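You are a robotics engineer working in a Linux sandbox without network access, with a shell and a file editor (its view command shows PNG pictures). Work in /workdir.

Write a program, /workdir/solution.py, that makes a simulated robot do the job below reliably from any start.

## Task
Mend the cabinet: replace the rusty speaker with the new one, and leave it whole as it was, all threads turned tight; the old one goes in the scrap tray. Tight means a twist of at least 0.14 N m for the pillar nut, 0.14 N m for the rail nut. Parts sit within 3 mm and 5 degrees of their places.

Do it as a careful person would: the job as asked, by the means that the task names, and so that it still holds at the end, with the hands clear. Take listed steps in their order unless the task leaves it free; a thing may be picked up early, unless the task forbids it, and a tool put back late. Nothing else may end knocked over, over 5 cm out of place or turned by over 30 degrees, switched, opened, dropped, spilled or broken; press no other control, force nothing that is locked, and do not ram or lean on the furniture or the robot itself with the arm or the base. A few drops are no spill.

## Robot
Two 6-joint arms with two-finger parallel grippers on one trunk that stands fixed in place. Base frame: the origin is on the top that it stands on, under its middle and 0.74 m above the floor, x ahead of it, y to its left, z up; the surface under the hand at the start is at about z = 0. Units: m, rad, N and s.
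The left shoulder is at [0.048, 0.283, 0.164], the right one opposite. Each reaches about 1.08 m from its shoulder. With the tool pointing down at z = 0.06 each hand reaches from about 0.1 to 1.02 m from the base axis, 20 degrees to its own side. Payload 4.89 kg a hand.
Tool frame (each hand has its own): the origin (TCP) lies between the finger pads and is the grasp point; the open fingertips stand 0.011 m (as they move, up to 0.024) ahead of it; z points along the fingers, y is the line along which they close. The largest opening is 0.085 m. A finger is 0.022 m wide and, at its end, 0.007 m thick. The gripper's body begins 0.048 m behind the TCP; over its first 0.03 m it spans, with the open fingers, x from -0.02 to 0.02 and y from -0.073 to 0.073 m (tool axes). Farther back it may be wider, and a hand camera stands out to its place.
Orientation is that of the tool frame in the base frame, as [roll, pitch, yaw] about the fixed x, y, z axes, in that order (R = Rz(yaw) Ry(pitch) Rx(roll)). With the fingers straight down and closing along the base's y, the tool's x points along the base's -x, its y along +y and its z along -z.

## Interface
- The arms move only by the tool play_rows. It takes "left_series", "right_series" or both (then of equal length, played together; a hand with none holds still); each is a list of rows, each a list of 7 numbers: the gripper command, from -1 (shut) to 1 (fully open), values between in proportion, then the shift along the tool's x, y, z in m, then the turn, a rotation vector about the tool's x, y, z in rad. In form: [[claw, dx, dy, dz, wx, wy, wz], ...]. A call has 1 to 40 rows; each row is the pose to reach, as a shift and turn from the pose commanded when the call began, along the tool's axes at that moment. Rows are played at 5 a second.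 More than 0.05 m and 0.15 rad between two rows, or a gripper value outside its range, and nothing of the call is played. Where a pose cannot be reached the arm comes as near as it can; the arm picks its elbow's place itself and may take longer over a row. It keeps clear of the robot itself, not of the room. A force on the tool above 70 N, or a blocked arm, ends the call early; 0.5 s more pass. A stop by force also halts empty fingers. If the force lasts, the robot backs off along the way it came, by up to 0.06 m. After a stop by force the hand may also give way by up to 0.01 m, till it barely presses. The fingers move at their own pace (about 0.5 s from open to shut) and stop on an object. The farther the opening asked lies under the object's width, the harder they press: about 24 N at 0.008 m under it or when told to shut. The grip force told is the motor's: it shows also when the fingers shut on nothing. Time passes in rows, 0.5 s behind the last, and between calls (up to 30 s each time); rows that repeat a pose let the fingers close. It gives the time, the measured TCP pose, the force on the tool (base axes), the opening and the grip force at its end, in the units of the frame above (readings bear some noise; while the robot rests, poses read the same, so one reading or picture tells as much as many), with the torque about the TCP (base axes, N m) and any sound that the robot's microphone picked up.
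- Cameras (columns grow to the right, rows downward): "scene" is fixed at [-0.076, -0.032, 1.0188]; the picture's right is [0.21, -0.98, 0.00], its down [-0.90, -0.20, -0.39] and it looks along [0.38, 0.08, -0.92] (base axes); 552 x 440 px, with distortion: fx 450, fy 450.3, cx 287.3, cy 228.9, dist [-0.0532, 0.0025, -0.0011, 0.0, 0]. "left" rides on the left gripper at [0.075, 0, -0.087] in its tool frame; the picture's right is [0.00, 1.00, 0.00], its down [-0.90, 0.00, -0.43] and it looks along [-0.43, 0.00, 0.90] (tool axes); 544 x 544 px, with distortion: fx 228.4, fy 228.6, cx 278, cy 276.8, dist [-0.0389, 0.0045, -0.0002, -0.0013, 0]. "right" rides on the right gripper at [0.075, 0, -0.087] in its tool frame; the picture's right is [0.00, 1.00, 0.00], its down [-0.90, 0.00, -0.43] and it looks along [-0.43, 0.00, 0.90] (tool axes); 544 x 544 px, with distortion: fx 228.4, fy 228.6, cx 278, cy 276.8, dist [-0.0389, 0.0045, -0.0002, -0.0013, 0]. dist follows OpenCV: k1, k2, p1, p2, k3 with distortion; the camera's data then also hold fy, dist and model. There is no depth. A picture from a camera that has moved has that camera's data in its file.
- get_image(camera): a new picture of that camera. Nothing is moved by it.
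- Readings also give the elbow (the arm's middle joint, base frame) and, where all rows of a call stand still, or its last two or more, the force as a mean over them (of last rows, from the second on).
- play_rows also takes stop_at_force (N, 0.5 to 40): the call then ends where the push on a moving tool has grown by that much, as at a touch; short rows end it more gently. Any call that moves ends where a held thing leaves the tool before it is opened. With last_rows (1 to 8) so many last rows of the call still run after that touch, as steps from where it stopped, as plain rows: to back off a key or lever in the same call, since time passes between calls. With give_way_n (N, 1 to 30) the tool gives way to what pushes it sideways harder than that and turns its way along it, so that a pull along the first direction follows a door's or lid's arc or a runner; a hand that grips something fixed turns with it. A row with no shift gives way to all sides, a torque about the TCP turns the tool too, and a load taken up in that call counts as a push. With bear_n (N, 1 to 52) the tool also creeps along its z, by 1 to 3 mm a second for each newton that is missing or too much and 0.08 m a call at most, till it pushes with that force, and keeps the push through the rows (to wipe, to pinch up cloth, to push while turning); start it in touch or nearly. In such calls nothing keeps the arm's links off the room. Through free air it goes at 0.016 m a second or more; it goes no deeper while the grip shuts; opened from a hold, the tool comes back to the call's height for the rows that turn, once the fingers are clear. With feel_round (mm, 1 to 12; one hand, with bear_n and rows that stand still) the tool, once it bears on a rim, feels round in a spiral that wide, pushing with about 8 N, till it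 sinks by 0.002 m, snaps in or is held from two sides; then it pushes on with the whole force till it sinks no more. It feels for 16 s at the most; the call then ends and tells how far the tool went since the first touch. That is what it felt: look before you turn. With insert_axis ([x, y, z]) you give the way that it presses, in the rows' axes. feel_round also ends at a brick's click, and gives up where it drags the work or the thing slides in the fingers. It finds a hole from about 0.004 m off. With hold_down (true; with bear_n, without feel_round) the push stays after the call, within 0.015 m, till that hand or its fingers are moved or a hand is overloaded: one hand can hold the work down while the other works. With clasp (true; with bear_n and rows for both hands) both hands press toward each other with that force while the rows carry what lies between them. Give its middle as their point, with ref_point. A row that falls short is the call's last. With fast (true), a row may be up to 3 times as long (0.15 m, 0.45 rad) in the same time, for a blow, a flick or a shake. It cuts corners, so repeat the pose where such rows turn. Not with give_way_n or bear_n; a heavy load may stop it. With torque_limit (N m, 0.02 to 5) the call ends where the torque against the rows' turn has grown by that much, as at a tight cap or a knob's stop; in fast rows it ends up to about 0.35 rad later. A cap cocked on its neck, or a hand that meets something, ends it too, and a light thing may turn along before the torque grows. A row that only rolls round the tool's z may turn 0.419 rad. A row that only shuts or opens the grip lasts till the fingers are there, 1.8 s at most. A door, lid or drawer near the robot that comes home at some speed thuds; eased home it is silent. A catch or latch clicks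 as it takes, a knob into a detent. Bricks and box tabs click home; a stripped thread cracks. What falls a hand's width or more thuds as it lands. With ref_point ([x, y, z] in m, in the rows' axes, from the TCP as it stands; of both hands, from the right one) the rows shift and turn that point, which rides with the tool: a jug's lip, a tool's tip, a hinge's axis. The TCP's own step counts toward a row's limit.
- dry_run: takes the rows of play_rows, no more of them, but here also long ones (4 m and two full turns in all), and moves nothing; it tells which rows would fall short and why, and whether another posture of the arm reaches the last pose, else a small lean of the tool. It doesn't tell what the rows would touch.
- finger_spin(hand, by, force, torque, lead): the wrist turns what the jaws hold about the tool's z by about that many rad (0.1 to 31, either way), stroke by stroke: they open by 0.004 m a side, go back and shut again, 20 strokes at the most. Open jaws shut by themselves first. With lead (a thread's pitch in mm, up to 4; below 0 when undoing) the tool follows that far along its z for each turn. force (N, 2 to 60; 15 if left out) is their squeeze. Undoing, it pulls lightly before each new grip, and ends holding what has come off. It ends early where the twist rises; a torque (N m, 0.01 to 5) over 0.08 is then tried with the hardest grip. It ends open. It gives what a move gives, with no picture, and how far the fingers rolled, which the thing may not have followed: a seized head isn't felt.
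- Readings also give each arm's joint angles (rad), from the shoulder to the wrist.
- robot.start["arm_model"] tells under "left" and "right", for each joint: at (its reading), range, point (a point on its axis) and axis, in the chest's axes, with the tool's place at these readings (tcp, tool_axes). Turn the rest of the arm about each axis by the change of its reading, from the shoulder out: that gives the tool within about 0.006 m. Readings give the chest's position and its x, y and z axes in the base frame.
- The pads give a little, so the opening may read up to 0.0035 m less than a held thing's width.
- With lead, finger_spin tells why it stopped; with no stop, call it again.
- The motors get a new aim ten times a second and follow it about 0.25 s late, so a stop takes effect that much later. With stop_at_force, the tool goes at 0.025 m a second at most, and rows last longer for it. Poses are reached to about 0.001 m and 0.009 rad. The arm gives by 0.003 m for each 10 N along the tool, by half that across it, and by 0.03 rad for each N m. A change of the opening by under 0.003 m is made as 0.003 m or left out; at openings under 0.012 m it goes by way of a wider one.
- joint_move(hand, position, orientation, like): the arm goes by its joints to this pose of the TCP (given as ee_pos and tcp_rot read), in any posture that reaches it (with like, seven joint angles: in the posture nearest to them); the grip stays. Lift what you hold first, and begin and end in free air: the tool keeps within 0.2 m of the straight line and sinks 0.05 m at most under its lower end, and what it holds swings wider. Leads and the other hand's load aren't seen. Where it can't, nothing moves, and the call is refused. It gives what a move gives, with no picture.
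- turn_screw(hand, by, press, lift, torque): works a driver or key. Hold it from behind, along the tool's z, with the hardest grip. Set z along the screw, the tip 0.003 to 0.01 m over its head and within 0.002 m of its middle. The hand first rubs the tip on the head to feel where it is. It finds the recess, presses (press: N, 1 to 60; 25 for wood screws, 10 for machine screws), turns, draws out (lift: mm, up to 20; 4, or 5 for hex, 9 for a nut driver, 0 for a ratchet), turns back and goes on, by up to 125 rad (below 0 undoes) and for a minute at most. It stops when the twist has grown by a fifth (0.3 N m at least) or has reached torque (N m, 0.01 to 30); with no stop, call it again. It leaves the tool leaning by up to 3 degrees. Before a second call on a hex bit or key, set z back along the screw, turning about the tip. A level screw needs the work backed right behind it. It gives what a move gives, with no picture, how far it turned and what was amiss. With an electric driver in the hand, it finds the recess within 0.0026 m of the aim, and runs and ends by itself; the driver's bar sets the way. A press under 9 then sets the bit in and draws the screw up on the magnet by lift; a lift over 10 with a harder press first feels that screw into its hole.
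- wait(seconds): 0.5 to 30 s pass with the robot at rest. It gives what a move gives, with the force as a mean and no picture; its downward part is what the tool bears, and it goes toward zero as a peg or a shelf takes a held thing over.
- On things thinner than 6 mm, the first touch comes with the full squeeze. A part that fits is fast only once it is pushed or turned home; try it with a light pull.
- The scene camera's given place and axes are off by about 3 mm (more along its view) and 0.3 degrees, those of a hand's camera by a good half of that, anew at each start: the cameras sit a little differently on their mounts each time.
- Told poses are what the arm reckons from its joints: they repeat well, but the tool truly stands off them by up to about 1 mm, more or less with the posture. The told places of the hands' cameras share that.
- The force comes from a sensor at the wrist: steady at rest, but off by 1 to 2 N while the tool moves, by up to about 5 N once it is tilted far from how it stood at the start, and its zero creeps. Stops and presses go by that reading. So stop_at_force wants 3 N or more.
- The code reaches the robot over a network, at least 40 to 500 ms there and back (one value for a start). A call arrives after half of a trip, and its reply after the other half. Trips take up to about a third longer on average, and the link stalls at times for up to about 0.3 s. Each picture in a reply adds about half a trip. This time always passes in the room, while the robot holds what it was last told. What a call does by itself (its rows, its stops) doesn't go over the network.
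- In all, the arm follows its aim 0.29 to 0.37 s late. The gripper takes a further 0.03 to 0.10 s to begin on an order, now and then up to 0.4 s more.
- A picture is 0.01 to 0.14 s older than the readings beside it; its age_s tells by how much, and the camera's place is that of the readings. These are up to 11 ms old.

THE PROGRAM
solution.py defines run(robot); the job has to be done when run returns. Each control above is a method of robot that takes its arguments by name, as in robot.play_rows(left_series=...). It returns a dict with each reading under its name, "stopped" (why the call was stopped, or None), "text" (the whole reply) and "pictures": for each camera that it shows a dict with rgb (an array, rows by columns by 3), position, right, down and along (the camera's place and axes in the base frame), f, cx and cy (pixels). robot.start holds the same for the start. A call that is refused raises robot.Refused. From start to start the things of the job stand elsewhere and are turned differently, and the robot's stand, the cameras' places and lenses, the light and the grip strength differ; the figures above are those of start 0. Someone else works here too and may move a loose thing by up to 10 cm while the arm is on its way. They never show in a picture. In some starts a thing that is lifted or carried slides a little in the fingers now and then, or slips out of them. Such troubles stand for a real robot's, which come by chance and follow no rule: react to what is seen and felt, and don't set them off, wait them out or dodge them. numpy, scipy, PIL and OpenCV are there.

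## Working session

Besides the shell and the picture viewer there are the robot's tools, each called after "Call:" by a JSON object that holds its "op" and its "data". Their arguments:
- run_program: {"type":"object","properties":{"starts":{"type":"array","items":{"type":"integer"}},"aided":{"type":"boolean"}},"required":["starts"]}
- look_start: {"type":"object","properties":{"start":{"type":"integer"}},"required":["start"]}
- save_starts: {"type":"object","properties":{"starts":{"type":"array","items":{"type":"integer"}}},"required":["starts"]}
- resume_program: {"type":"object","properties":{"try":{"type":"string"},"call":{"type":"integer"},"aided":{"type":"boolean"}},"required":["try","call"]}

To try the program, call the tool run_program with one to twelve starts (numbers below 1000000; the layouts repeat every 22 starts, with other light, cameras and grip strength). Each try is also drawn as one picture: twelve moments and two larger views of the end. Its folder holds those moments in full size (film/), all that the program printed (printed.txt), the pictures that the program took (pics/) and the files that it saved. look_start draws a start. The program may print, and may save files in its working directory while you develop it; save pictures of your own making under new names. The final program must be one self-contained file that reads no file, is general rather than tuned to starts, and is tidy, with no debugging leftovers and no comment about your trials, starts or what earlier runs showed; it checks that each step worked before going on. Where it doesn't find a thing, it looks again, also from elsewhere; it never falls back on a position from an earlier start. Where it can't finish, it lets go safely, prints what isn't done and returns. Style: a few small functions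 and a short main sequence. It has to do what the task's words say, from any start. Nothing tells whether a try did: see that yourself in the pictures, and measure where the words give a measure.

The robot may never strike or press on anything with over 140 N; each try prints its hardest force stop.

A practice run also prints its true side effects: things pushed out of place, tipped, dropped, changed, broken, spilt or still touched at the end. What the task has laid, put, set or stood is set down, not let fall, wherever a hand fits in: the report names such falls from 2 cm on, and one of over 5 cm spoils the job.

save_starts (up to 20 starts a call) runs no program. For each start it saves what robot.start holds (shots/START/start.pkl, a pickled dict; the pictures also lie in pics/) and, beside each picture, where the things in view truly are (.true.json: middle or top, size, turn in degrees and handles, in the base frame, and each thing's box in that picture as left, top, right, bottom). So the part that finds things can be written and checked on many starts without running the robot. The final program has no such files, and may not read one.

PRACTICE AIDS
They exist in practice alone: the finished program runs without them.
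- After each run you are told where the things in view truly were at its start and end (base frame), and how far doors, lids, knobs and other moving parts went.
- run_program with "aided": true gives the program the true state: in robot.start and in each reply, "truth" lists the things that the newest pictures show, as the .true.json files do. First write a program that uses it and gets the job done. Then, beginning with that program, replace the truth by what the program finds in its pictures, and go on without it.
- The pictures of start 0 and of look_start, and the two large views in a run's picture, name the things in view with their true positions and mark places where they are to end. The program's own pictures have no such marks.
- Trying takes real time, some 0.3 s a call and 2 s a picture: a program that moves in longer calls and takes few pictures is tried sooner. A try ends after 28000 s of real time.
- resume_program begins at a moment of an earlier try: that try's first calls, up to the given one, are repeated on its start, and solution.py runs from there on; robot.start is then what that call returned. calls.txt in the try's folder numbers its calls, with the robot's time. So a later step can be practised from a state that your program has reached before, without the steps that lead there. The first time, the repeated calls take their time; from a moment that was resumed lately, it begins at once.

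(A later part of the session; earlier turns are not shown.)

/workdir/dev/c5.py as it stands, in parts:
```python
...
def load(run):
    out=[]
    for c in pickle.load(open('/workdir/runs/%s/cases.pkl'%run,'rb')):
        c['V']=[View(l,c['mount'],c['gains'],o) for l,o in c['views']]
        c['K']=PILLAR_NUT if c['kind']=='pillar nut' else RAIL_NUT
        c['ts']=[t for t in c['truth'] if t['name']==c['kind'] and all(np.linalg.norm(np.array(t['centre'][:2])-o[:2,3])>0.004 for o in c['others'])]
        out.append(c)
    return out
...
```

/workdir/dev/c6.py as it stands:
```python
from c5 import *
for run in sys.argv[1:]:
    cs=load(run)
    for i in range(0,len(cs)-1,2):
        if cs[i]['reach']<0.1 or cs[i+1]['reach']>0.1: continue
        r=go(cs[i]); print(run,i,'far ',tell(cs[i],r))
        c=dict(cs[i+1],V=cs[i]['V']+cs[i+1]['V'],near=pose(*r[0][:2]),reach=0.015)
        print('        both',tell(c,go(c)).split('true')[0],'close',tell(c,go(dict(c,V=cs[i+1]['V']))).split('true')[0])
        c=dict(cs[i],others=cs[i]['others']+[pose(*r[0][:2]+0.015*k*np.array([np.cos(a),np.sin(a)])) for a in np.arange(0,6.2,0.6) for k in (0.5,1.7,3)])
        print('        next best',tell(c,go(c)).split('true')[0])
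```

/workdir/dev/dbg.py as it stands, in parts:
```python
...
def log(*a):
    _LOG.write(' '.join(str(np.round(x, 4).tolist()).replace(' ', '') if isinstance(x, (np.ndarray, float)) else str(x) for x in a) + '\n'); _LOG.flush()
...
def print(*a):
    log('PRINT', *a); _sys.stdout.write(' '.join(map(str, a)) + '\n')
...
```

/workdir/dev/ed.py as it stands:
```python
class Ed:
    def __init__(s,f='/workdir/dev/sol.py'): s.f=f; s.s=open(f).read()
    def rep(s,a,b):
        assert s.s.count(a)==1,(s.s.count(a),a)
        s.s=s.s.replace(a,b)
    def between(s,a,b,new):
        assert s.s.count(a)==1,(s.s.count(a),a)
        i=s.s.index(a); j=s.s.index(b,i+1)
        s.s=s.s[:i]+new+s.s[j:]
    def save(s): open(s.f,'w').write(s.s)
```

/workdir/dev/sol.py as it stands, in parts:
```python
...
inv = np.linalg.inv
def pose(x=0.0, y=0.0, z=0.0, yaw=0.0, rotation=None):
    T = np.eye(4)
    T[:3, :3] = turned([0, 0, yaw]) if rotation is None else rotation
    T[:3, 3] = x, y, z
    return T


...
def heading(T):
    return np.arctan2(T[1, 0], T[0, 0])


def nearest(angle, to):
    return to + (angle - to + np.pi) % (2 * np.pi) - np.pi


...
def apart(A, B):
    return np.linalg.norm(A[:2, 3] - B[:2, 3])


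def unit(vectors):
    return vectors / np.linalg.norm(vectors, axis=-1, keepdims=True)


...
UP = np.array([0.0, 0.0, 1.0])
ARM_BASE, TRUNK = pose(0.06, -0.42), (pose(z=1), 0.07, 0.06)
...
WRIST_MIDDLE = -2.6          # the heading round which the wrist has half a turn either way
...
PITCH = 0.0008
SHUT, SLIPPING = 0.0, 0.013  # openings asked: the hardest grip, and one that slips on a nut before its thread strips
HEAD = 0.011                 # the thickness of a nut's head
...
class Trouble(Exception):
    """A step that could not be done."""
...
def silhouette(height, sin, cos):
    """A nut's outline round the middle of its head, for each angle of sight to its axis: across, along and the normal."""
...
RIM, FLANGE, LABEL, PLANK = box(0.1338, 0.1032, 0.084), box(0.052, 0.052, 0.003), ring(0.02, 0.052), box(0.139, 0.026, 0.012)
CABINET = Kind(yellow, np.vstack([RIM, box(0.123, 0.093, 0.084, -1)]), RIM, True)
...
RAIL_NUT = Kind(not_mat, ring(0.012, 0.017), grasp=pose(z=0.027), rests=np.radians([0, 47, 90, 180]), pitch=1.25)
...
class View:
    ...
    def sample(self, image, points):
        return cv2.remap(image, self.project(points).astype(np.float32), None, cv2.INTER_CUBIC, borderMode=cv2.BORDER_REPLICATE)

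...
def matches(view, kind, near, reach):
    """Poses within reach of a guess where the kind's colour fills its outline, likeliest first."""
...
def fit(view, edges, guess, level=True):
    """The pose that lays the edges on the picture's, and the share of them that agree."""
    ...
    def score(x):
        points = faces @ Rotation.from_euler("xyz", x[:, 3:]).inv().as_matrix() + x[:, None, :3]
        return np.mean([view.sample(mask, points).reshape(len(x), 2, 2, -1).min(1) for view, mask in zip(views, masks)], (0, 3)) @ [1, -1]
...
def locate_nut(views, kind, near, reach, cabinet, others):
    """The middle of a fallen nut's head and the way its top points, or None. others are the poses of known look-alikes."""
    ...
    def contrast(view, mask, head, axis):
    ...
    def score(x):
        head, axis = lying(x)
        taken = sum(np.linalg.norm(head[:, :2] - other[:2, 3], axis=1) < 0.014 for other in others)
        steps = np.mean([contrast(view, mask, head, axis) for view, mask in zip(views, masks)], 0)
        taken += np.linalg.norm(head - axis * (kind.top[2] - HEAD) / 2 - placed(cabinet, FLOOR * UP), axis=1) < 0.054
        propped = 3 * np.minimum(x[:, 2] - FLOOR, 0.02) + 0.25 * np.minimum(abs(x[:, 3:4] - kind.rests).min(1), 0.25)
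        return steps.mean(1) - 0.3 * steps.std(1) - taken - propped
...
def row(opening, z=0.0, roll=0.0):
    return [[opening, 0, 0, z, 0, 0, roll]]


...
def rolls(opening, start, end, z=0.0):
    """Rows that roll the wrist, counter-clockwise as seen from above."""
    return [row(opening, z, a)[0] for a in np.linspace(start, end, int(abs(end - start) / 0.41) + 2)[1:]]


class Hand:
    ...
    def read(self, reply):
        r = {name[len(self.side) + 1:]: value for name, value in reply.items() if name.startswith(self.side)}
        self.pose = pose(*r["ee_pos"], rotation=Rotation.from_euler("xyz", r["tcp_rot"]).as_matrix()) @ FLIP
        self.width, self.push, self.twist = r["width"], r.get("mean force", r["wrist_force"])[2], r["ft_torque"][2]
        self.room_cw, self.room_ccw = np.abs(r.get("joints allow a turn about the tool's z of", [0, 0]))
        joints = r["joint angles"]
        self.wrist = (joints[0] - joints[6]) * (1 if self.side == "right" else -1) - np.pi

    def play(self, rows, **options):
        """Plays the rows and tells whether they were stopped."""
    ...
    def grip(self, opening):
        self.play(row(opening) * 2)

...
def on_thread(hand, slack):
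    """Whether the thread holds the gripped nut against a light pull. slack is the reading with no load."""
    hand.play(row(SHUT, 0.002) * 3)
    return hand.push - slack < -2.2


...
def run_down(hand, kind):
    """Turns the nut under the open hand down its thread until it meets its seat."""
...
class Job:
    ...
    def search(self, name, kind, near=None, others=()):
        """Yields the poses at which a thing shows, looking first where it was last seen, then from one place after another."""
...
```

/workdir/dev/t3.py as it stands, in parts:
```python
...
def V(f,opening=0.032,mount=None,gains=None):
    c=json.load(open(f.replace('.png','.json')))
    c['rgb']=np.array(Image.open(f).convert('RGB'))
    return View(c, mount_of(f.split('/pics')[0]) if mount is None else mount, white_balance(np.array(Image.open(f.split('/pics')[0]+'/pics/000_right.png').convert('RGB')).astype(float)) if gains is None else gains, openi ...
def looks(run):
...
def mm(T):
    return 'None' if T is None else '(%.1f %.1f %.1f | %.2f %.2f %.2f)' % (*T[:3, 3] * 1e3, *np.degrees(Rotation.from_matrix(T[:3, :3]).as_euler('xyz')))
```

```bash
cd /workdir && cat > dev/ana2.py <<'EOF'
import re,glob,sys,collections
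n=0
for f in sorted(glob.glob('/workdir/runs/*/log.txt')):
    if int(f.split('/')[-2][:3])<14: continue
    L=open(f).read().split('\n')
    for i,l in enumerate(L):
        if 'put_over_studs.look' in l: n+=1
        if 'feel_round' in l:
            held=[x for x in L[:i] if '= in_hand' in x][-1]; hz=float(held.split()[4])
            p=lambda s:[float(v) for v in re.search(r'\[([^\]]*)\]',s).group(1).split(',')]
            z0=p(L[i-1])[2]+hz; z1=p(l)[2]+hz
            top=107.5 if z0>70 else 30.7
            print(f.split('/')[-2],'held %.0f'%hz,'touch %.1f'%(z0-top),re.search(r'F \S+',L[i-1]).group(0),'STOP' in L[i-1],'after %.1f'%(z1-top),l.split('touch:')[-1][:40], 'dt',int(re.search(r' t(\d+)',l).group(1))-int(re.search(r' t(\d+)',L[i-1]).group(1)))
print(n)
EOF
python3 dev/ana2.py; cd dev; cat > c8.py <<'EOF'
from t3 import *
run='../runs/027_start82'
ls=[x for x in looks(run) if 'find_cabinet' in x[1]]
L=open(run+'/log.txt').read().split('\n')
prev=None
for f,l,after,w in ls[-7:]:
    v=V(f,w); g=pose(*v.hand[:2,3],0,heading(v.hand))
    print(l[:30],[a for a in after if 'fit' in a])
    ms=matches(v,CABINET,g,0.03)
    for m in ms[:2]:
        T,a=fit(v,RIM,m); print('    ',mm(m),'->',mm(T),'%.2f'%a)
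EOF
python3 c8.py
```

```text
014_start60 held -66 touch -1.5 F [-0.4,0.1,0.0] True after -7.0  [0.0, 0.0, 0.0]'] dt 4
014_start63 held -66 touch -1.5 F [-2.8,-0.6,-0.9] True after -7.2  [-0.0001, 0.0, -0.0001]'] dt 5
014_start63 held -27 touch -2.2 F [-1.1,-0.3,0.6] True after -7.1  [-0.0001, 0.0, -0.0001]'] dt 4
014_start64 held -57 touch 0.6 F [0.2,0.5,-4.2] True after -14.1  [-0.0013, -0.0023, -0.0002]'] dt 12
014_start64 held -27 touch -2.5 F [0.5,0.4,-0.5] True after -7.3  [-0.0001, 0.0, 0.0]'] dt 5
014_start64 held -26 touch -2.7 F [-0.1,-0.4,-0.9] True after -7.0  [-0.0014, -0.0009, 0.0006]'] dt 18
014_start66 held -27 touch -1.8 F [-1.1,0.3,1.0] True after -7.1  [-0.0001, 0.0001, -0.0002]'] dt 5
014_start67 held -27 touch -2.7 F [0.0,0.9,-0.1] True after -8.5  [0.0, 0.0002, -0.001]'] dt 6
016_start30 held -27 touch -2.6 F [0.5,0.0,-0.2] True after -6.9  [-0.0001, 0.0, 0.0]'] dt 4
016_start50 held -27 touch -1.7 F [-0.6,0.8,-0.3] True after -7.1  [-0.0001, 0.0002, -0.0002]'] dt 5
016_start70 held -66 touch -1.4 F [-0.3,-0.1,-0.2] True after -7.4  [-0.0024, -0.0041, -0.0002]'] dt 18
016_start70 held -66 touch -1.7 F [-1.7,-0.4,0.2] True after -7.1  [-0.0002, 0.0, 0.0]'] dt 5
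016_start70 held -26 touch -1.5 F [-0.7,1.0,0.3] True after -6.6  [-0.001, -0.0003, -0.005]'] dt 4
016_start73 held -28 touch -3.5 F [-0.3,0.2,-0.4] True after -26.1  [-0.0004, 0.0012, -0.0224]'] dt 4
016_start73 held -26 touch -2.9 F [-0.7,-0.9,-1.3] True after -6.9  [-0.0001, 0.0, -0.0001]'] dt 4
016_start77 held -26 touch -2.0 F [-0.2,1.1,-0.4] True after -6.5  [-0.0007, 0.0, -0.0001]'] dt 9
019_start71 held -58 touch -0.4 F [-0.4,-0.4,-4.4] True after -15.3  [-0.0006, -0.0005, -0.0004]'] dt 9
020_start40 held -62 touch -1.5 F [0.2,-1.5,-0.5] True after -6.8  [-0.0001, 0.0, 0.0]'] dt 5
020_start72 held -66 touch -1.6 F [0.2,-1.0,0.4] True after -7.0  [0.0, -0.0001, 0.0]'] dt 5
020_start72 held -27 touch -2.0 F [-0.5,-0.5,0.1] True after -7.3  [0.0021, -0.0019, -0.0004]'] dt 10
020_start78 held -26 touch -2.7 F [-1.2,-0.6,0.0] True after -7.2  [0.0011, 0.0007, -0.0001]'] dt 9
020_start78 held -27 touch -2.3 F [0.1,-1.0,0.0] True after -6.9  [0.0, 0.0, 0.0]'] dt 5
020_start79 held -66 touch -1.3 F [0.2,-0.2,-0.7] True after -7.1  [-0.0001, 0.0, -0.0001]'] dt 5
020_start79 held -66 touch -1.2 F [0.2,0.2,0.1] True after -7.0  [-0.0001, -0.0001, 0.0]'] dt 7
020_start80 held -27 touch -2.1 F [0.1,-0.4,0.6] True after -6.7  [0.0, -0.0001, 0.0]'] dt 5
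022_start79 held -56 touch -1.2 F [-0.3,-0.4,-4.1] True after -14.3  [-0.0026, -0.0012, -0.0015]'] dt 18
027_start82 held -27 touch -2.4 F [1.1,-1.2,-0.3] True after -8.1  [-0.0031, -0.0036, -0.0011]'] dt 18
323
438 find_cabinet.look.picture  ['    = fit (186.5 -49.7 -0.0 | 0.00 0.00 -88.51) 0.91']
     (185.6 -50.6 0.0 | 0.00 0.00 -88.52) -> (186.5 -49.7 -0.0 | -0.00 0.00 -88.51) 0.91
493 find_cabinet.look.picture  ['    = fit (186.2 -49.3 -0.0 | -0.00 0.00 -88.56) 0.69']
522 find_cabinet.look.picture  ['    = fit (186.6 -49.6 -0.0 | -0.00 0.00 -88.55) 0.84']
     (187.9 -51.6 0.0 | 0.00 0.00 -88.99) -> (186.6 -49.6 0.0 | -0.00 0.00 -88.55) 0.84
541 find_cabinet.look.picture  ['    = fit (185.1 -48.2 -0.0 | -0.00 0.00 -88.80) 0.59']
     (184.1 -53.4 0.0 | 0.00 0.00 -88.29) -> (185.1 -54.7 0.0 | -0.00 0.00 -88.74) 0.84
555 find_cabinet.look.picture  ['    = fit (184.7 -45.0 -0.0 | -0.00 0.00 -88.79) 0.85']
     (185.3 -56.0 0.0 | 0.00 0.00 -88.93) -> (184.9 -54.9 0.0 | 0.00 0.00 -88.84) 0.87
566 find_cabinet.look.picture  ['    = fit (184.6 -45.0 -0.0 | -0.00 0.00 -88.68) 0.83']
     (184.9 -57.6 0.0 | 0.00 0.00 -88.93) -> (184.9 -55.0 -0.0 | -0.00 0.00 -88.68) 0.84
577 find_cabinet.look.picture  ['    = fit (184.5 -45.2 -0.0 | -0.00 0.00 -88.72) 0.85']
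     (184.5 -55.3 0.0 | 0.00 0.00 -88.48) -> (184.7 -55.3 -0.0 | -0.00 0.00 -88.70) 0.85
```

```bash
cd /workdir && cat > /tmp/e.py <<'EOF'
import sys; sys.path.insert(0,'/workdir/dev')
from ed import Ed
e=Ed()
e.between("    def contrast(view, mask, head, axis):","    def score(x):\n        head",'''    def contrast(view, mask, head, axis):
        flat = abs(axis[:, 2]) > 0.999    # upright sides mirror what is round them, so only the head's upper face shows
        head = head + np.outer(flat, UP * HEAD / 2)
        ray = unit(head - view.camera[:3, 3])
        across = unit(np.cross(ray, axis))
        plane = np.stack([across, np.cross(across, ray)], 1)
        edge = silhouette(kind.top[2], (plane[:, 1] * axis).sum(1) * ~flat, abs((ray * axis).sum(1)))
        seen = [view.sample(mask, (edge[..., :2] + out * edge[..., 2:]) @ plane + head[:, None]) for out in (-0.0015, -0.004, 0.0015, 0.004)]
        return (seen[0] + seen[1] - seen[2] - seen[3]) / 2

''')
e.rep("WRIST_MIDDLE = -2.6          # the heading round which the wrist has half a turn either way\n","")
e.rep('''def over(T, z, yaw):''','''def wrist_middle(T):
    """The heading round which the wrist has nearly half a turn either way, with the hand at T."""
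    x, y = T[:2, 3] - ARM_BASE[:2, 3]
    return np.arctan2(y, x) - np.arcsin(0.133 / max(np.hypot(x, y), 0.2)) - np.pi


def over(T, z, yaw):''')
e.rep('''            yaws[1] = nearest(yaws[1], WRIST_MIDDLE)
''','''            middle = wrist_middle(target @ pose(z=0.25))
            yaws[1] = middle + np.clip(nearest(yaws[1] - middle, 0), -3, 3)
''')
e.rep('''        views = []
        for yaw in WRIST_MIDDLE + np.array([1.6, 0, -1.6]) * np.sign(self.wrist - WRIST_MIDDLE):
''','''        views, middle = [], wrist_middle(T)
        for yaw in middle + np.array([1.8, 0, -1.8]) * np.sign(self.wrist - middle):
''')
e.rep('''            rim, agree = fit(view, RIM, self.rim)
            if agree > 0.5 and apart(rim, self.rim) < 0.006:
                self.rim, self.cabinet = rim, rim @ self.rim_to_cabinet
                return view
            self.rim = next(elsewhere)
''','''            rim, agree = fit(view, RIM, (matches(view, CABINET, self.rim, 0.04) + [self.rim])[0])
            moved, self.rim = apart(rim, self.rim), rim if agree > 0.5 else next(elsewhere)
            if agree > 0.5 and moved < 0.006:
                self.cabinet = rim @ self.rim_to_cabinet
                return view
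''')
e.rep('''        if (hand.pose @ part.held)[2, 3] > part.stud_top - 0.0035:
            hand.play(row(hand.asked) * 2, bear_n=6, feel_round=3)
''','''        for feel in {}, {"feel_round": 3}:
            if (hand.pose @ part.held)[2, 3] > part.stud_top - 0.0035:
                hand.play(row(hand.asked) * 2, bear_n=6, **feel)
''')
e.between("def on_thread(","def run_down(",'''def on_thread(hand, slack):
    """Whether the thread holds the gripped nut against a light pull. slack is the reading with no load."""
    for _ in range(2):
        hand.play(row(SHUT, 0.002) * 3)
        if hand.push - slack < -2.2:
            hand.play(row(SHUT, -0.002))
            return True
    return False


def unscrew(hand, kind):
    """Turns the nut under the open hand off its stud and ends holding it."""
    hand.play(row(kind.opening) * 3)
    slack, z = hand.push, 0.0
    for _ in range(12):
        back, on = 0.05 - hand.room_cw, hand.room_ccw - 0.05
        hand.play(row(kind.opening, z) + rolls(kind.opening, 0, back, z) + row(kind.opening, z, back)
                  + row(SHUT, z, back) + rolls(SHUT, back, on, z) + row(SHUT, z + PITCH + 0.002, on) * 3)
        z = -0.002
        if hand.push - slack > -2.2 and not on_thread(hand, slack):
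            return
    hand.grip(kind.opening)
    raise Trouble("a nut doesn't come off")


''')
e.rep('''                if on_thread(hand, slack):
                    hand.play(row(SHUT, -0.002))
                    return
''','''                if on_thread(hand, slack):
                    return
''')
e.save()
EOF
python3 /tmp/e.py; cd dev; cat > c9.py <<'EOF'
from c5 import *
# upright rail nuts from whole tries
for run,nears in (('../runs/027_start81',[(0.386,-0.56),(0.37,-0.485)]),('../runs/027_start82',[(0.336,-0.549)])):
    ls=[x for x in looks(run) if 'right_nut' in x[1]]
    vs=[V(f,w) for f,l,a,w in ls]
    for i,n in enumerate(nears):
        r=sol.locate_nut(vs[6*i:6*i+3],RAIL_NUT,pose(*n),0.15,pose(0.2,-0.03),[pose(0.336,-0.549)] if '81' in run else [pose(0.386,-0.56)])
        r2=sol.locate_nut(vs[6*i:6*i+6],RAIL_NUT,pose(*r[0][:2]),0.02,pose(0.2,-0.03),[])
        print(run,[np.round(x,3) for x in r],[np.round(x,3) for x in r2])
EOF
cat > c10.py <<'EOF'
from t3 import *
import time
worst=[];miss=0;n=0
for run in sorted(glob.glob('../runs/02[07]_start*')+glob.glob('../runs/016_start7*')):
    for f,l,after,w in looks(run):
        if 'find_cabinet' not in l: continue
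        a=[x for x in after if '= fit' in x]
        if not a: continue
        x,y,_,_,_,_,yaw=re.search(r'\((.*)\)',a[0]).group(1).split(); g=pose(float(x)/1e3,float(y)/1e3,0,np.radians(float(yaw)))
        v=V(f,w); ms=matches(v,CABINET,g,0.04); n+=1
        if not ms: miss+=1; continue
        T,ag=fit(v,RIM,ms[0]); worst.append((round(apart(T,g)*1e3,2),round(np.degrees(heading(inv(T)@g)),2),round(ag,2),round(apart(ms[0],g)*1e3,1),run[-11:],l[:4],round(w,3)))
print(n,miss); [print(x) for x in sorted(worst)[-16:]]; print(sorted(worst,key=lambda x:x[2])[:4])
EOF
(python3 c9.py > /tmp/a.txt; python3 c6.py 024_start40 025_start79 | grep -v "next best" >> /tmp/a.txt) & python3 c10.py; wait; cat /tmp/a.txt
```

```text
342 42
(np.float64(0.06), np.float64(0.01), np.float64(0.82), np.float64(0.0), '016_start72', '47 f', 0.032)
(np.float64(0.06), np.float64(0.01), np.float64(0.92), np.float64(3.0), '016_start71', '439 ', 0.024)
(np.float64(0.07), np.float64(-0.0), np.float64(0.84), np.float64(3.0), '020_start80', '153 ', 0.033)
(np.float64(0.07), np.float64(-0.0), np.float64(0.87), np.float64(0.0), '016_start72', '224 ', 0.033)
(np.float64(0.07), np.float64(-0.0), np.float64(0.88), np.float64(3.0), '020_start30', '123 ', 0.032)
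(np.float64(0.07), np.float64(0.0), np.float64(0.88), np.float64(3.0), '020_start72', '182 ', 0.032)
(np.float64(0.07), np.float64(-0.0), np.float64(0.89), np.float64(0.0), '027_start82', '124 ', 0.033)
(np.float64(0.07), np.float64(0.0), np.float64(0.89), np.float64(3.0), '016_start70', '211 ', 0.032)
(np.float64(0.07), np.float64(0.0), np.float64(0.89), np.float64(3.0), '016_start74', '152 ', 0.033)
(np.float64(0.07), np.float64(0.0), np.float64(0.9), np.float64(0.0), '027_start82', '317 ', 0.024)
(np.float64(0.07), np.float64(-0.0), np.float64(0.91), np.float64(0.0), '027_start81', '427 ', 0.024)
(np.float64(2.41), np.float64(0.02), np.float64(0.69), np.float64(3.0), '020_start80', '18 f', 0.085)
(np.float64(6.54), np.float64(-0.06), np.float64(0.84), np.float64(9.0), '027_start82', '541 ', 0.033)
(np.float64(9.89), np.float64(0.06), np.float64(0.87), np.float64(12.0), '027_start82', '555 ', 0.022)
(np.float64(10.05), np.float64(0.01), np.float64(0.84), np.float64(12.0), '027_start82', '566 ', 0.022)
(np.float64(10.09), np.float64(-0.02), np.float64(0.85), np.float64(12.0), '027_start82', '577 ', 0.022)
[(np.float64(0.04), np.float64(0.0), np.float64(0.64), np.float64(3.0), '020_start80', '488 ', 0.052), (np.float64(0.04), np.float64(0.0), np.float64(0.66), np.float64(0.0), '016_start74', '484 ', 0.052), (np.float64(0.01), np.float64(0.0), np.float64(0.68), np.float64(0.0), '016_start74', '17 f', 0.085), (np.float64(0.05), np.float64(0.01), np.float64(0.68), np.float64(3.0), '020_start30', '492 ', 0.052)]
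../runs/027_start81 [array([ 0.444, -0.494,  0.012]), array([-0.,  0.,  1.]), np.float64(0.902)] [array([ 0.444, -0.494,  0.012]), array([-0., -0.,  1.]), np.float64(0.867)]
../runs/027_start81 [array([ 0.373, -0.486,  0.012]), array([0., 0., 1.]), np.float64(0.693)] [array([ 0.372, -0.485,  0.006]), array([ 0.,  0., -1.]), np.float64(0.693)]
../runs/027_start82 [array([ 0.337, -0.549,  0.012]), array([0., 0., 1.]), np.float64(0.744)] [array([ 0.336, -0.549,  0.012]), array([0.181, 0.709, 0.682]), np.float64(0.773)]
024_start40 0 far  est [307, -304, 31] t0 ['0.79'] true ['[308, -305, 31] t0']
        both est [307, -304, 31] t0 ['0.71']  close est [307, -305, 31] t0 ['0.70'] 
024_start40 2 far  est [231, -56, 53] t0 ['0.40'] true ['[231, -56, 55] t0']
        both est [230, -56, 53] t0 ['0.46']  close est [230, -56, 53] t0 ['0.53'] 
024_start40 4 far  est [229, -96, 47] t0 ['0.36'] true ['[231, -92, 47] t0']
        both est [229, -96, 50] t0 ['0.32']  close est [228, -96, 53] t0 ['0.33'] 
024_start40 6 far  est [230, -493, 11] t90 ['0.60'] true ['[229, -493, 11] t90']
        both est [230, -493, 11] t90 ['0.52']  close est [229, -494, 11] t90 ['0.53'] 
024_start40 8 far  est [161, -108, 26] t47 ['0.41'] true ['[165, -108, 26] t47']
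        both est [162, -113, 27] t47 ['0.31']  close est [159, -110, 26] t47 ['0.31'] 
024_start40 10 far  est [353, -427, 9] t84 ['0.70'] true ['[354, -427, 9] t84']
        both est [353, -427, 9] t84 ['0.65']  close est [354, -428, 9] t84 ['0.61'] 
025_start79 0 far  est [252, -72, 26] t84 ['0.40'] true ['[255, -72, 25] t84']
        both est [252, -72, 25] t85 ['0.36']  close est [252, -72, 25] t84 ['0.32'] 
025_start79 2 far  est [128, 33, 47] t0 ['0.26'] true ['[113, 39, 25] t84']
        both est [111, 36, 25] t84 ['0.28']  close est [131, 4, 25] t84 ['0.29'] 
025_start79 4 far  est [226, 29, 31] t85 ['0.37'] true ['[229, 30, 25] t85']
        both est [227, 29, 27] t84 ['0.33']  close est [227, 31, 31] t84 ['0.32'] 
025_start79 6 far  est [350, -231, 11] t90 ['0.60'] true ['[350, -234, 11] t90']
        both est [354, -233, 11] t90 ['0.63']  close est [350, -234, 11] t90 ['0.70'] 
```

```bash
cd /workdir; wc -l dev/sol.py; sed -n 1,420p dev/sol.py
```

```text
1052 dev/sol.py
"""Replaces the cabinet's rusty speaker with the new one, using the right hand and its camera.

Poses are 4 x 4 matrices with z up. A part's origin is the middle of its foot. The hand's
pose is the tool frame turned over about its x, so that x points to the camera.
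"""
from dataclasses import dataclass, replace

import cv2
import numpy as np
from scipy.ndimage import gaussian_filter1d
from scipy.optimize import least_squares
from scipy.spatial.transform import Rotation

inv = np.linalg.inv


def pose(x=0.0, y=0.0, z=0.0, yaw=0.0, rotation=None):
    T = np.eye(4)
    T[:3, :3] = turned([0, 0, yaw]) if rotation is None else rotation
    T[:3, 3] = x, y, z
    return T


def turned(vector):
    return Rotation.from_rotvec(vector).as_matrix()


def heading(T):
    return np.arctan2(T[1, 0], T[0, 0])


def nearest(angle, to):
    return to + (angle - to + np.pi) % (2 * np.pi) - np.pi


def lean(T):
    return np.arccos(min(T[2, 2], 1.0))


def apart(A, B):
    return np.linalg.norm(A[:2, 3] - B[:2, 3])


def unit(vectors):
    return vectors / np.linalg.norm(vectors, axis=-1, keepdims=True)


def placed(T, points):
    return np.asarray(points) @ T[:3, :3].T + T[:3, 3]


def frame(origin, z, x):
    """The pose with that z axis, and its x axis as near to x as can be."""
    y = unit(np.cross(z, x))
    return pose(*origin, rotation=np.transpose([np.cross(y, z), y, z]))


def at_height(T, z):
    return pose(z=z - T[2, 3]) @ T


FLIP = np.diag([1.0, -1.0, -1.0, 1.0])
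CAMERA = pose(0.075, 0, 0.0878, rotation=np.transpose([[0, -1, 0], [-0.90297, 0, 0.4297], [-0.4297, 0, -0.90297]]))
UP = np.array([0.0, 0.0, 1.0])
ARM_BASE, TRUNK = pose(0.06, -0.42), (pose(z=1), 0.07, 0.06)
KEEP_OUT = 0.25              # nearer than this to its base, the arm can't hold the hand upright
HIGH = 0.2                   # with the hand this high, a held part clears the cabinet
FLOOR, TRAY_FLOOR = 0.016, 0.004
EIGHTH = np.pi / 4           # a nut has a flat every eighth of a turn
PITCH = 0.0008
SHUT, SLIPPING = 0.0, 0.013  # openings asked: the hardest grip, and one that slips on a nut before its thread strips
HEAD = 0.011                 # the thickness of a nut's head
THREAD = 6 * PITCH           # a loose nut stands this much above its seat
LOOKOUTS = [pose(0.28, -0.03, 0.32, -np.pi), pose(0.22, 0.17, 0.3, -2.0), pose(0.33, -0.36, 0.32, -2.0),
            pose(0.45, -0.42, 0.34, -np.pi), pose(0.25, -0.15, 0.32, -4.2)]
NUT_SPOTS = [pose(0.335, -0.55, 0, -1.8), pose(0.385, -0.56, 0, -1.8)] + [pose(0.321 - 0.007 * k, -0.395 + 0.045 * k, 0, -1.8) for k in range(4)]
NUT_SPOTS += [pose(0.44, -0.57, 0, -2.4), pose(0.6, -0.43, 0, -2.4)]
TURNING_SPOT = pose(0.37, -0.485, 0, -np.pi)
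RAIL_SPOTS = [pose(0.48, -0.475, 0, -0.8), pose(0.49, -0.5, 0, -np.pi)]


class Trouble(Exception):
    """A step that could not be done."""


class Astray(Trouble):
    """A part is not where it should be, and has to be taken anew."""


# ---------------------------------------------------------------- the things

def box(half_x, half_y, z, outward=1):
    """Edge points of a rectangle, as rows of place and normal."""
    xs, ys = (np.arange(0.003, half - 0.004, 0.004) for half in (half_x, half_y))
    return np.array([[a * x, b * half_y, z, 0, b * outward, 0] for x in xs for a in (1, -1) for b in (1, -1)]
                    + [[a * half_x, b * y, z, a * outward, 0, 0] for y in ys for a in (1, -1) for b in (1, -1)])


def ring(radius, z, x=0.0, y=0.0, degrees=range(0, 360, 9)):
    return np.array([[x + radius * np.cos(a), y + radius * np.sin(a), z, np.cos(a), np.sin(a), 0] for a in np.radians(degrees)])


def hole(x, y, z):
    return ring(0.003, z, x, y, range(0, 360, 30))


def silhouette(height, sin, cos):
    """A nut's outline round the middle of its head, for each angle of sight to its axis: across, along and the normal."""
    def head(across):
        return HEAD / 2 * sin + cos * np.sqrt(0.0116 ** 2 - across ** 2)
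    foot = (height - HEAD / 2) * sin
    arcs = ring(1, 0, degrees=(0, 30, 60, 90, 120, 150, 180, 210, 330))[:, :2]
    rows = [(0.0115 * x, np.copysign(head(0.0115 * x), y), x, y) for x, y in arcs]
    rows += [(0.0055 * x, -np.maximum(foot * share, head(0.0055)), x, 0) for x in (1, -1) for share in (0.4, 0.65, 0.9)]
    rows += [(0, -np.maximum(foot + 0.0055 * cos, head(0)), 0, -1)]
    return np.transpose([np.broadcast_arrays(*row) for row in rows], (2, 0, 1))


def shares(rgb):
    return np.moveaxis(rgb / (rgb.sum(-1, keepdims=True) + 20), -1, 0)


def white_balance(rgb):
    """The gains that give the mat, the greenest thing in a picture, its plain colour."""
    r, g, _ = shares(rgb)
    mat = np.median(rgb[r - g < np.percentile(r - g, 8)], 0)
    return np.float32(mat[1] / mat * [0.66, 1, 0.93])


def yellow(rgb):
    return np.clip(rgb[..., :2].min(-1) - rgb[..., 2], 0, None) / 100


def red(rgb):
    r, g, b = shares(rgb)
    return np.clip((r - np.maximum(g, b)) * 5 - 1, 0, 1)


def blue(rgb):
    r, g, b = shares(rgb)
    return np.clip((b - np.maximum(r, g)) * 10 - 0.5, 0, 1)


def brown(rgb):
    r, g, b = shares(rgb)
    return np.clip(np.min([(r - 2 * g + b) * 25 + 0.8, (r - b) * 12 - 0.4, (g - r) * 15 + 4.5], 0), 0, 1)


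def not_mat(rgb):
    r, g, _ = shares(rgb)
    return np.clip((r - g) * 12 + 1.4, 0, 1)


def grey(rgb):
    r, g, b = shares(rgb)
    return np.clip((r - g) * 18 + 1.5, 0, 1) * np.clip((0.14 - abs(r - b)) * 14, 0, 1)


def shiny(rgb):
    return grey(rgb) * (1 + np.clip(np.log((rgb[..., 2] + 5) / 60), 0, 1)) / 2


@dataclass(eq=False)
class Kind:
    """How a kind of thing looks and how it is held."""
    colour: callable            # tells it from what lies round it
    outline: np.ndarray         # the edge of that colour
    edges: np.ndarray = None    # what its exact pose is fitted to; a nut goes by its bore instead
    oblong: bool = False
    grasp: np.ndarray = None    # the hand's pose on it
    width: float = 0.022
    opening: float = 0.032      # the jaws round it
    rests: np.ndarray = None    # the tilts at which a nut can lie on a flat surface
    pitch: float = 0.0          # how far the bench lets the hand pitch over to stand a nut up

    @property
    def top(self):
        return np.array([0, 0, self.outline[0, 2]])


RIM, FLANGE, LABEL, PLANK = box(0.1338, 0.1032, 0.084), box(0.052, 0.052, 0.003), ring(0.02, 0.052), box(0.139, 0.026, 0.012)
CABINET = Kind(yellow, np.vstack([RIM, box(0.123, 0.093, 0.084, -1)]), RIM, True)
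TRAY = Kind(red, box(0.08, 0.075, 0.028), box(0.08, 0.075, 0.028), True)
RAIL = Kind(brown, PLANK, np.vstack([PLANK, hole(0.129, 0, 0.012), hole(-0.129, 0, 0.012)]), True, pose(0.02, 0, 0.023), 0.052, 0.07)
CONE = ring(0.0436, 0.003, degrees=[a for a in range(-96, 97, 4) if not 30 < abs(a) < 58])
SPEAKER = Kind(blue, LABEL, np.vstack([FLANGE[FLANGE[:, 0] > -0.01], LABEL, CONE, hole(0.042, 0.042, 0.003), hole(0.042, -0.042, 0.003)]),
               False, pose(z=0.057), 0.056, 0.075)
OLD_SPEAKER = replace(SPEAKER, colour=brown, outline=FLANGE, oblong=True)
RAIL_NUT = Kind(not_mat, ring(0.012, 0.017), grasp=pose(z=0.027), rests=np.radians([0, 47, 90, 180]), pitch=1.25)
PILLAR_NUT = Kind(not_mat, ring(0.012, 0.062), grasp=pose(z=0.066), rests=np.radians([0, 84]), pitch=1.5)
NUTS = RAIL_NUT, PILLAR_NUT


@dataclass(eq=False)
class Part:
    name: str
    kind: Kind
    home: np.ndarray = None     # its place in the cabinet's frame
    stud_top: float = 0.0       # how high the studs reach that it goes over
    at: np.ndarray = None       # its place on the bench
    loose: bool = False         # whether a nut is off its thread
    held: np.ndarray = None     # its pose in the hand


# ---------------------------------------------------------------- seeing

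class View:
    """A picture of the hand's camera. mount corrects the camera's told place on the hand."""

    def __init__(self, picture, mount, gains, opening):
        self.lens, self.opening = picture, opening
        self.rgb = picture["rgb"] * gains
        axes = Rotation.from_matrix(np.transpose([picture[k] for k in ("right", "down", "along")]))
        self.told = pose(*picture["position"], rotation=axes.as_matrix())
        self.hand = self.told @ inv(CAMERA)
        self.set_mount(mount)

    def set_mount(self, mount):
        self.camera = self.told @ pose(*mount[:3], rotation=turned(mount[3:]))
        return self

    def project(self, points):
        c = self.lens
        q = (points - self.camera[:3, 3]) @ self.camera[:3, :3]
        x, y = (np.clip(q[..., i] / np.maximum(q[..., 2], 1e-3), -2, 2) for i in (0, 1))
        k1, k2, p1, p2, _ = c["dist"]
        r = x * x + y * y
        gain = 1 + k1 * r + k2 * r * r
        return np.stack([c["f"] * (x * gain + 2 * p1 * x * y + p2 * (r + 2 * x * x)) + c["cx"],
                         c["fy"] * (y * gain + p1 * (r + 2 * y * y) + 2 * p2 * x * y) + c["cy"]], -1)

    def clear(self, uv):
        """Which pixels lie in the picture and not behind the fingers."""
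        u, v = np.moveaxis(uv - [self.lens["cx"], self.lens["cy"]], -1, 0)
        inside = (uv > 4).all(-1) & (uv < self.rgb.shape[1] - 5).all(-1)
        return inside & ((v < 18) | ((abs(u) < 850 * self.opening) & (v < 135)))

    def shows(self, points):
        return self.clear(self.project(points))

    def mask(self, colour):
        """The picture as the share of a colour, with nothing where the fingers are."""
        return np.float32(colour(self.rgb) * self.clear(np.indices(self.rgb.shape[1::-1]).T))

    def sample(self, image, points):
        return cv2.remap(image, self.project(points).astype(np.float32), None, cv2.INTER_CUBIC, borderMode=cv2.BORDER_REPLICATE)

    def colours(self, points):
        return self.sample(self.rgb, points).clip(0, 255)


def grid(centre, half, step):
    """A level square of points round the centre."""
    a = np.arange(-round(half / step), round(half / step) + 1) * step
    x, y = np.meshgrid(a, a)
    return np.stack([x, y, 0 * x], -1) + centre


def matches(view, kind, near, reach):
    """Poses within reach of a guess where the kind's colour fills its outline, likeliest first."""
    size = np.linalg.norm(kind.outline[:, :2], axis=1).max()
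    step = 0.003 if kind.oblong else 0.001
    n = int(size / step) + 4
    points = grid(near[:3, 3] + kind.top, reach + size + 0.01, step)
    colour = kind.colour(view.colours(points)) * view.shows(points)
    yaws = heading(near) + (np.radians(np.arange(-90, 90, 2.5)) if kind.oblong else np.zeros(1))
    scores = []
    for yaw in yaws:
        kernel = np.zeros((2 * n + 1, 2 * n + 1), np.float32)
        for side in (-1, 1):
            xy = placed(pose(yaw=yaw), kind.outline[:, :3] + 1.7 * step * side * kind.outline[:, 3:])
            np.add.at(kernel, tuple(np.round(xy[:, 1::-1].T / step).astype(int) + n), -side / len(xy))
        scores.append(cv2.filter2D(colour, -1, kernel))
    best, turn = np.max(scores, 0), np.argmax(scores, 0)
    distance = np.linalg.norm(points[..., :2] - near[:2, 3], axis=-1)
    best = best - 0.5 * distance
    peaks = (best == cv2.dilate(best, np.ones((15, 15)))) & (best > 0.25) & (distance < reach)
    found = sorted(zip(*np.nonzero(peaks)), key=lambda k: 2 * distance[k] - best[k])
    return [pose(*points[k][:2], near[2, 3], yaws[turn[k]]) for k in found[:12]]


def edge_offsets(view, points, normals, reach, pixel):
    """How far along each normal the strongest step in colour lies, and whether there is one."""
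    t = np.arange(-8 * (reach + 2), 8 * (reach + 2) + 1) * pixel / 8
    colours = view.colours(points[:, None] + t[:, None] * normals[:, None])
    slope = np.linalg.norm(gaussian_filter1d(colours, 6, axis=1, order=1), axis=2)[:, 16:-16]
    k = slope.argmax(1)
    return t[16:-16][k], (slope.max(1) > 0.6) & (k > 0) & (k < slope.shape[1] - 1)


def fit(view, edges, guess, level=True):
    """The pose that lays the edges on the picture's, and the share of them that agree."""
    T, total = guess, np.zeros(6)
    slack = np.array([0.01, 0.01, 1e-5, 1e-5, 1e-5, 0.1] if level else [0.01, 0.01, 0.003, 0.05, 0.05, 0.1])
    for reach in (5, 3, 2, 2):
        seen = edges[view.shows(placed(T, edges[:, :3]))]
        if len(seen) < 0.3 * len(edges):
            return T, 0.0
        points, normals = placed(T, seen[:, :3]), seen[:, 3:] @ T[:3, :3].T
        rays = points - view.camera[:3, 3]
        pixel = np.median(np.linalg.norm(rays, axis=1)) / view.lens["f"]
        offset, clear = edge_offsets(view, points, normals, reach, pixel)
        along = normals - np.outer((normals * rays).sum(1) / (rays @ T[:3, 2]), T[:3, 2])
        A, change = np.hstack([along, np.cross(points - T[:3, 3], along)]), np.zeros(6)
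        for width in np.geomspace(reach, reach / 3, 6) * pixel:
            weight = clear / (1 + ((offset - A @ change) / width) ** 2) ** 2 / pixel ** 2
            change = np.linalg.solve(A.T * weight @ A + np.diag(slack ** -2), A.T * weight @ offset - total / slack ** 2)
        T, total = pose(*T[:3, 3] + change[:3], rotation=turned(change[3:]) @ T[:3, :3]), total + change
    return T, np.mean(clear & (abs(offset - A @ change) < pixel))


def bore(view, guess, reach=0.006):
    """The middle of the dark bore in a nut's top, at the height of the guess, or None."""
    def mean(image, mask):
        return cv2.filter2D(image, -1, mask / mask.sum())

    points = grid(guess, reach + 0.01, 0.0004)
    light = np.log(view.colours(points).mean(-1) + 8)
    r = np.linalg.norm(grid(0, 0.0088, 0.0004), axis=-1)
    core, top = r < 0.002, (r > 0.004) & (r < 0.008)
    spread = np.sqrt(np.maximum(mean(light ** 2, top) - mean(light, top) ** 2, 0))
    score = (mean(light, top) - mean(light, core) - 2 * spread) * (np.linalg.norm(points - guess, axis=-1) < reach)
    if score.max() < 0.15:
        return None
    middle, around = points[np.unravel_index(score.argmax(), score.shape)], grid(0, 0.007, 0.0002)
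    r, plane = np.linalg.norm(around, axis=-1), around + [0, 0, 1]
    for _ in range(4):
        light, top = view.colours(middle + around).mean(-1), (r > 0.0045) & (r < 0.007)
        dark = 1 - light / np.maximum(plane @ np.linalg.lstsq(plane[top], light[top], rcond=None)[0], 1)
        weight = (np.clip(dark / max(np.percentile(dark[r < 0.002], 70), 0.01), 0.15, 0.8) - 0.15) * (r < 0.0042)
        middle = middle + np.tensordot(weight, around, 2) / (weight.sum() + 1e-9)
    return middle


def terminal_yaw(view, T):
    """The way in which a speaker's red terminal points, or None."""
    a = np.radians(np.arange(0, 360, 2))
    points = T[:3, 3] + np.array([[[r * np.cos(b), r * np.sin(b), 0.012] for b in a] for r in (0.047, 0.0495, 0.052)])
    redness = gaussian_filter1d((red(view.colours(points)) * view.shows(points)).max(0), 7, mode="wrap")
    return a[redness.argmax()] if redness.max() > 0.2 else None


def refine(view, kind, guess):
    """The exact pose of a thing that seems to stand at the guess, or None if it isn't there."""
    if kind in NUTS:
        middle = bore(view, placed(guess, kind.top))
        return None if middle is None else pose(*middle - kind.top, heading(guess))
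    if kind is SPEAKER:
        yaw = terminal_yaw(view, guess)
        if yaw is None:
            return None
        guess = pose(*guess[:3, 3], yaw)
    T, agree = fit(view, kind.edges, guess)
    return T if agree > 0.45 else None


def find(view, kind, near, reach, others=()):
    """The pose of a thing within reach of a guess, or None. others are the tops of known look-alikes."""
    for guess in matches(view, kind, near, reach):
        pixel = view.project(placed(guess, kind.top))
        if all(np.linalg.norm(view.project(other) - pixel) > 8 for other in others):
            T = refine(view, kind, guess)
            if T is not None:
                return T
    return None


def settle(view, kind, guess, heights):
    """The pose of a speaker or rail that may be at any of the heights over the guess and a little askew, or None."""
    nudges = [pose()] + [T for a in (-1, 1) for T in (pose(0.005 * a), pose(yaw=0.1 * a), pose(rotation=turned([0, 0.1 * a, 0])))]
    fits = [fit(view, kind.edges, pose(z=z) @ guess @ nudge, level=False) for z in heights for nudge in nudges]
    T, agree = max(fits, key=lambda f: f[1] * view.shows(placed(f[0], kind.edges[:, :3])).sum())
    return T if agree > 0.6 else None


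def climb(score, middle, reach, step):
    """The best-scoring numbers within reach of the middle, and their score, by a random search that narrows down."""
    random = np.random.default_rng(0)
    x = middle + reach * random.uniform(-1, 1, (80000, len(middle)))
    for keep in np.geomspace(1000, 20, 16).astype(int):
        scores = np.concatenate([score(chunk) for chunk in np.array_split(x, len(x) // 1000 + 1)])
        x, step = x[np.argsort(-scores)[:keep]], step * 0.85
        x = np.vstack([x, np.clip(np.tile(x, (8, 1)) + step * random.normal(size=(8 * keep, len(middle))), middle - reach, middle + reach)])
    return x[0], scores.max()


def bands(outline, width):
    """Points just inside an outline, then as many just outside it."""
    return np.vstack([outline[:, :3] + out * outline[:, 3:] for out in (-0.002, -width, 0.002, width)])


def locate(views, kind, near):
    """The rough pose of a speaker or rail that fell at a place and may lean on something, or None."""
    masks, top = [view.mask(kind.colour) for view in views], bands(kind.outline[::3], 0.008)
    faces = np.vstack([top, top * [1, 1, 0 if kind.oblong else 1]]) - kind.top

    def score(x):
        points = faces @ Rotation.from_euler("xyz", x[:, 3:]).inv().as_matrix() + x[:, None, :3]
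        return np.mean([view.sample(mask, points).reshape(len(x), 2, 2, -1).min(1) for view, mask in zip(views, masks)], (0, 3)) @ [1, -1]
    x, best = climb(score, np.r_[near[:2, 3], 0.065, 0, 0, heading(near)], np.array([0.15, 0.15, 0.065, 0.9, 0.7, 1.0 * kind.oblong]),
                    np.repeat([0.012, 0.15], 3))
    return pose(*x[:3], rotation=Rotation.from_euler("xyz", x[3:]).as_matrix()) @ pose(*-kind.top) if best > 0.3 else None


def nut_mask(view, kind, cabinet):
    """Where a picture has a nut's colour, but for large patches outside the cabinet, such as the leaflet."""
    mask = view.mask(grey if kind is RAIL_NUT else shiny)
    _, labels, stats, _ = cv2.connectedComponentsWithStats(np.uint8(mask > 0.6))
    large = cv2.dilate(np.uint8((stats[:, cv2.CC_STAT_AREA] > 5000)[labels] & (labels > 0)), np.ones((5, 5)))
    cv2.fillConvexPoly(large, cv2.convexHull(np.int32(view.project(placed(cabinet, RIM[:, :3])))), 0)
    return mask * (1 - large)


def locate_nut(views, kind, near, reach, cabinet, others):
    """The middle of a fallen nut's head and the way its top points, or None. others are the poses of known look-alikes."""
    masks = [nut_mask(view, kind, cabinet) for view in views]

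    def lying(x):
        inside = (abs(placed(inv(cabinet), x[:, :3])[:, :2]) < RIM[:, :2].max(0) + 0.005).all(1)
        tilt = np.where(inside & (x[:, 3] > 0.6), x[:, 3], kind.rests[abs(x[:, 3:4] - kind.rests).argmin(1)])
```

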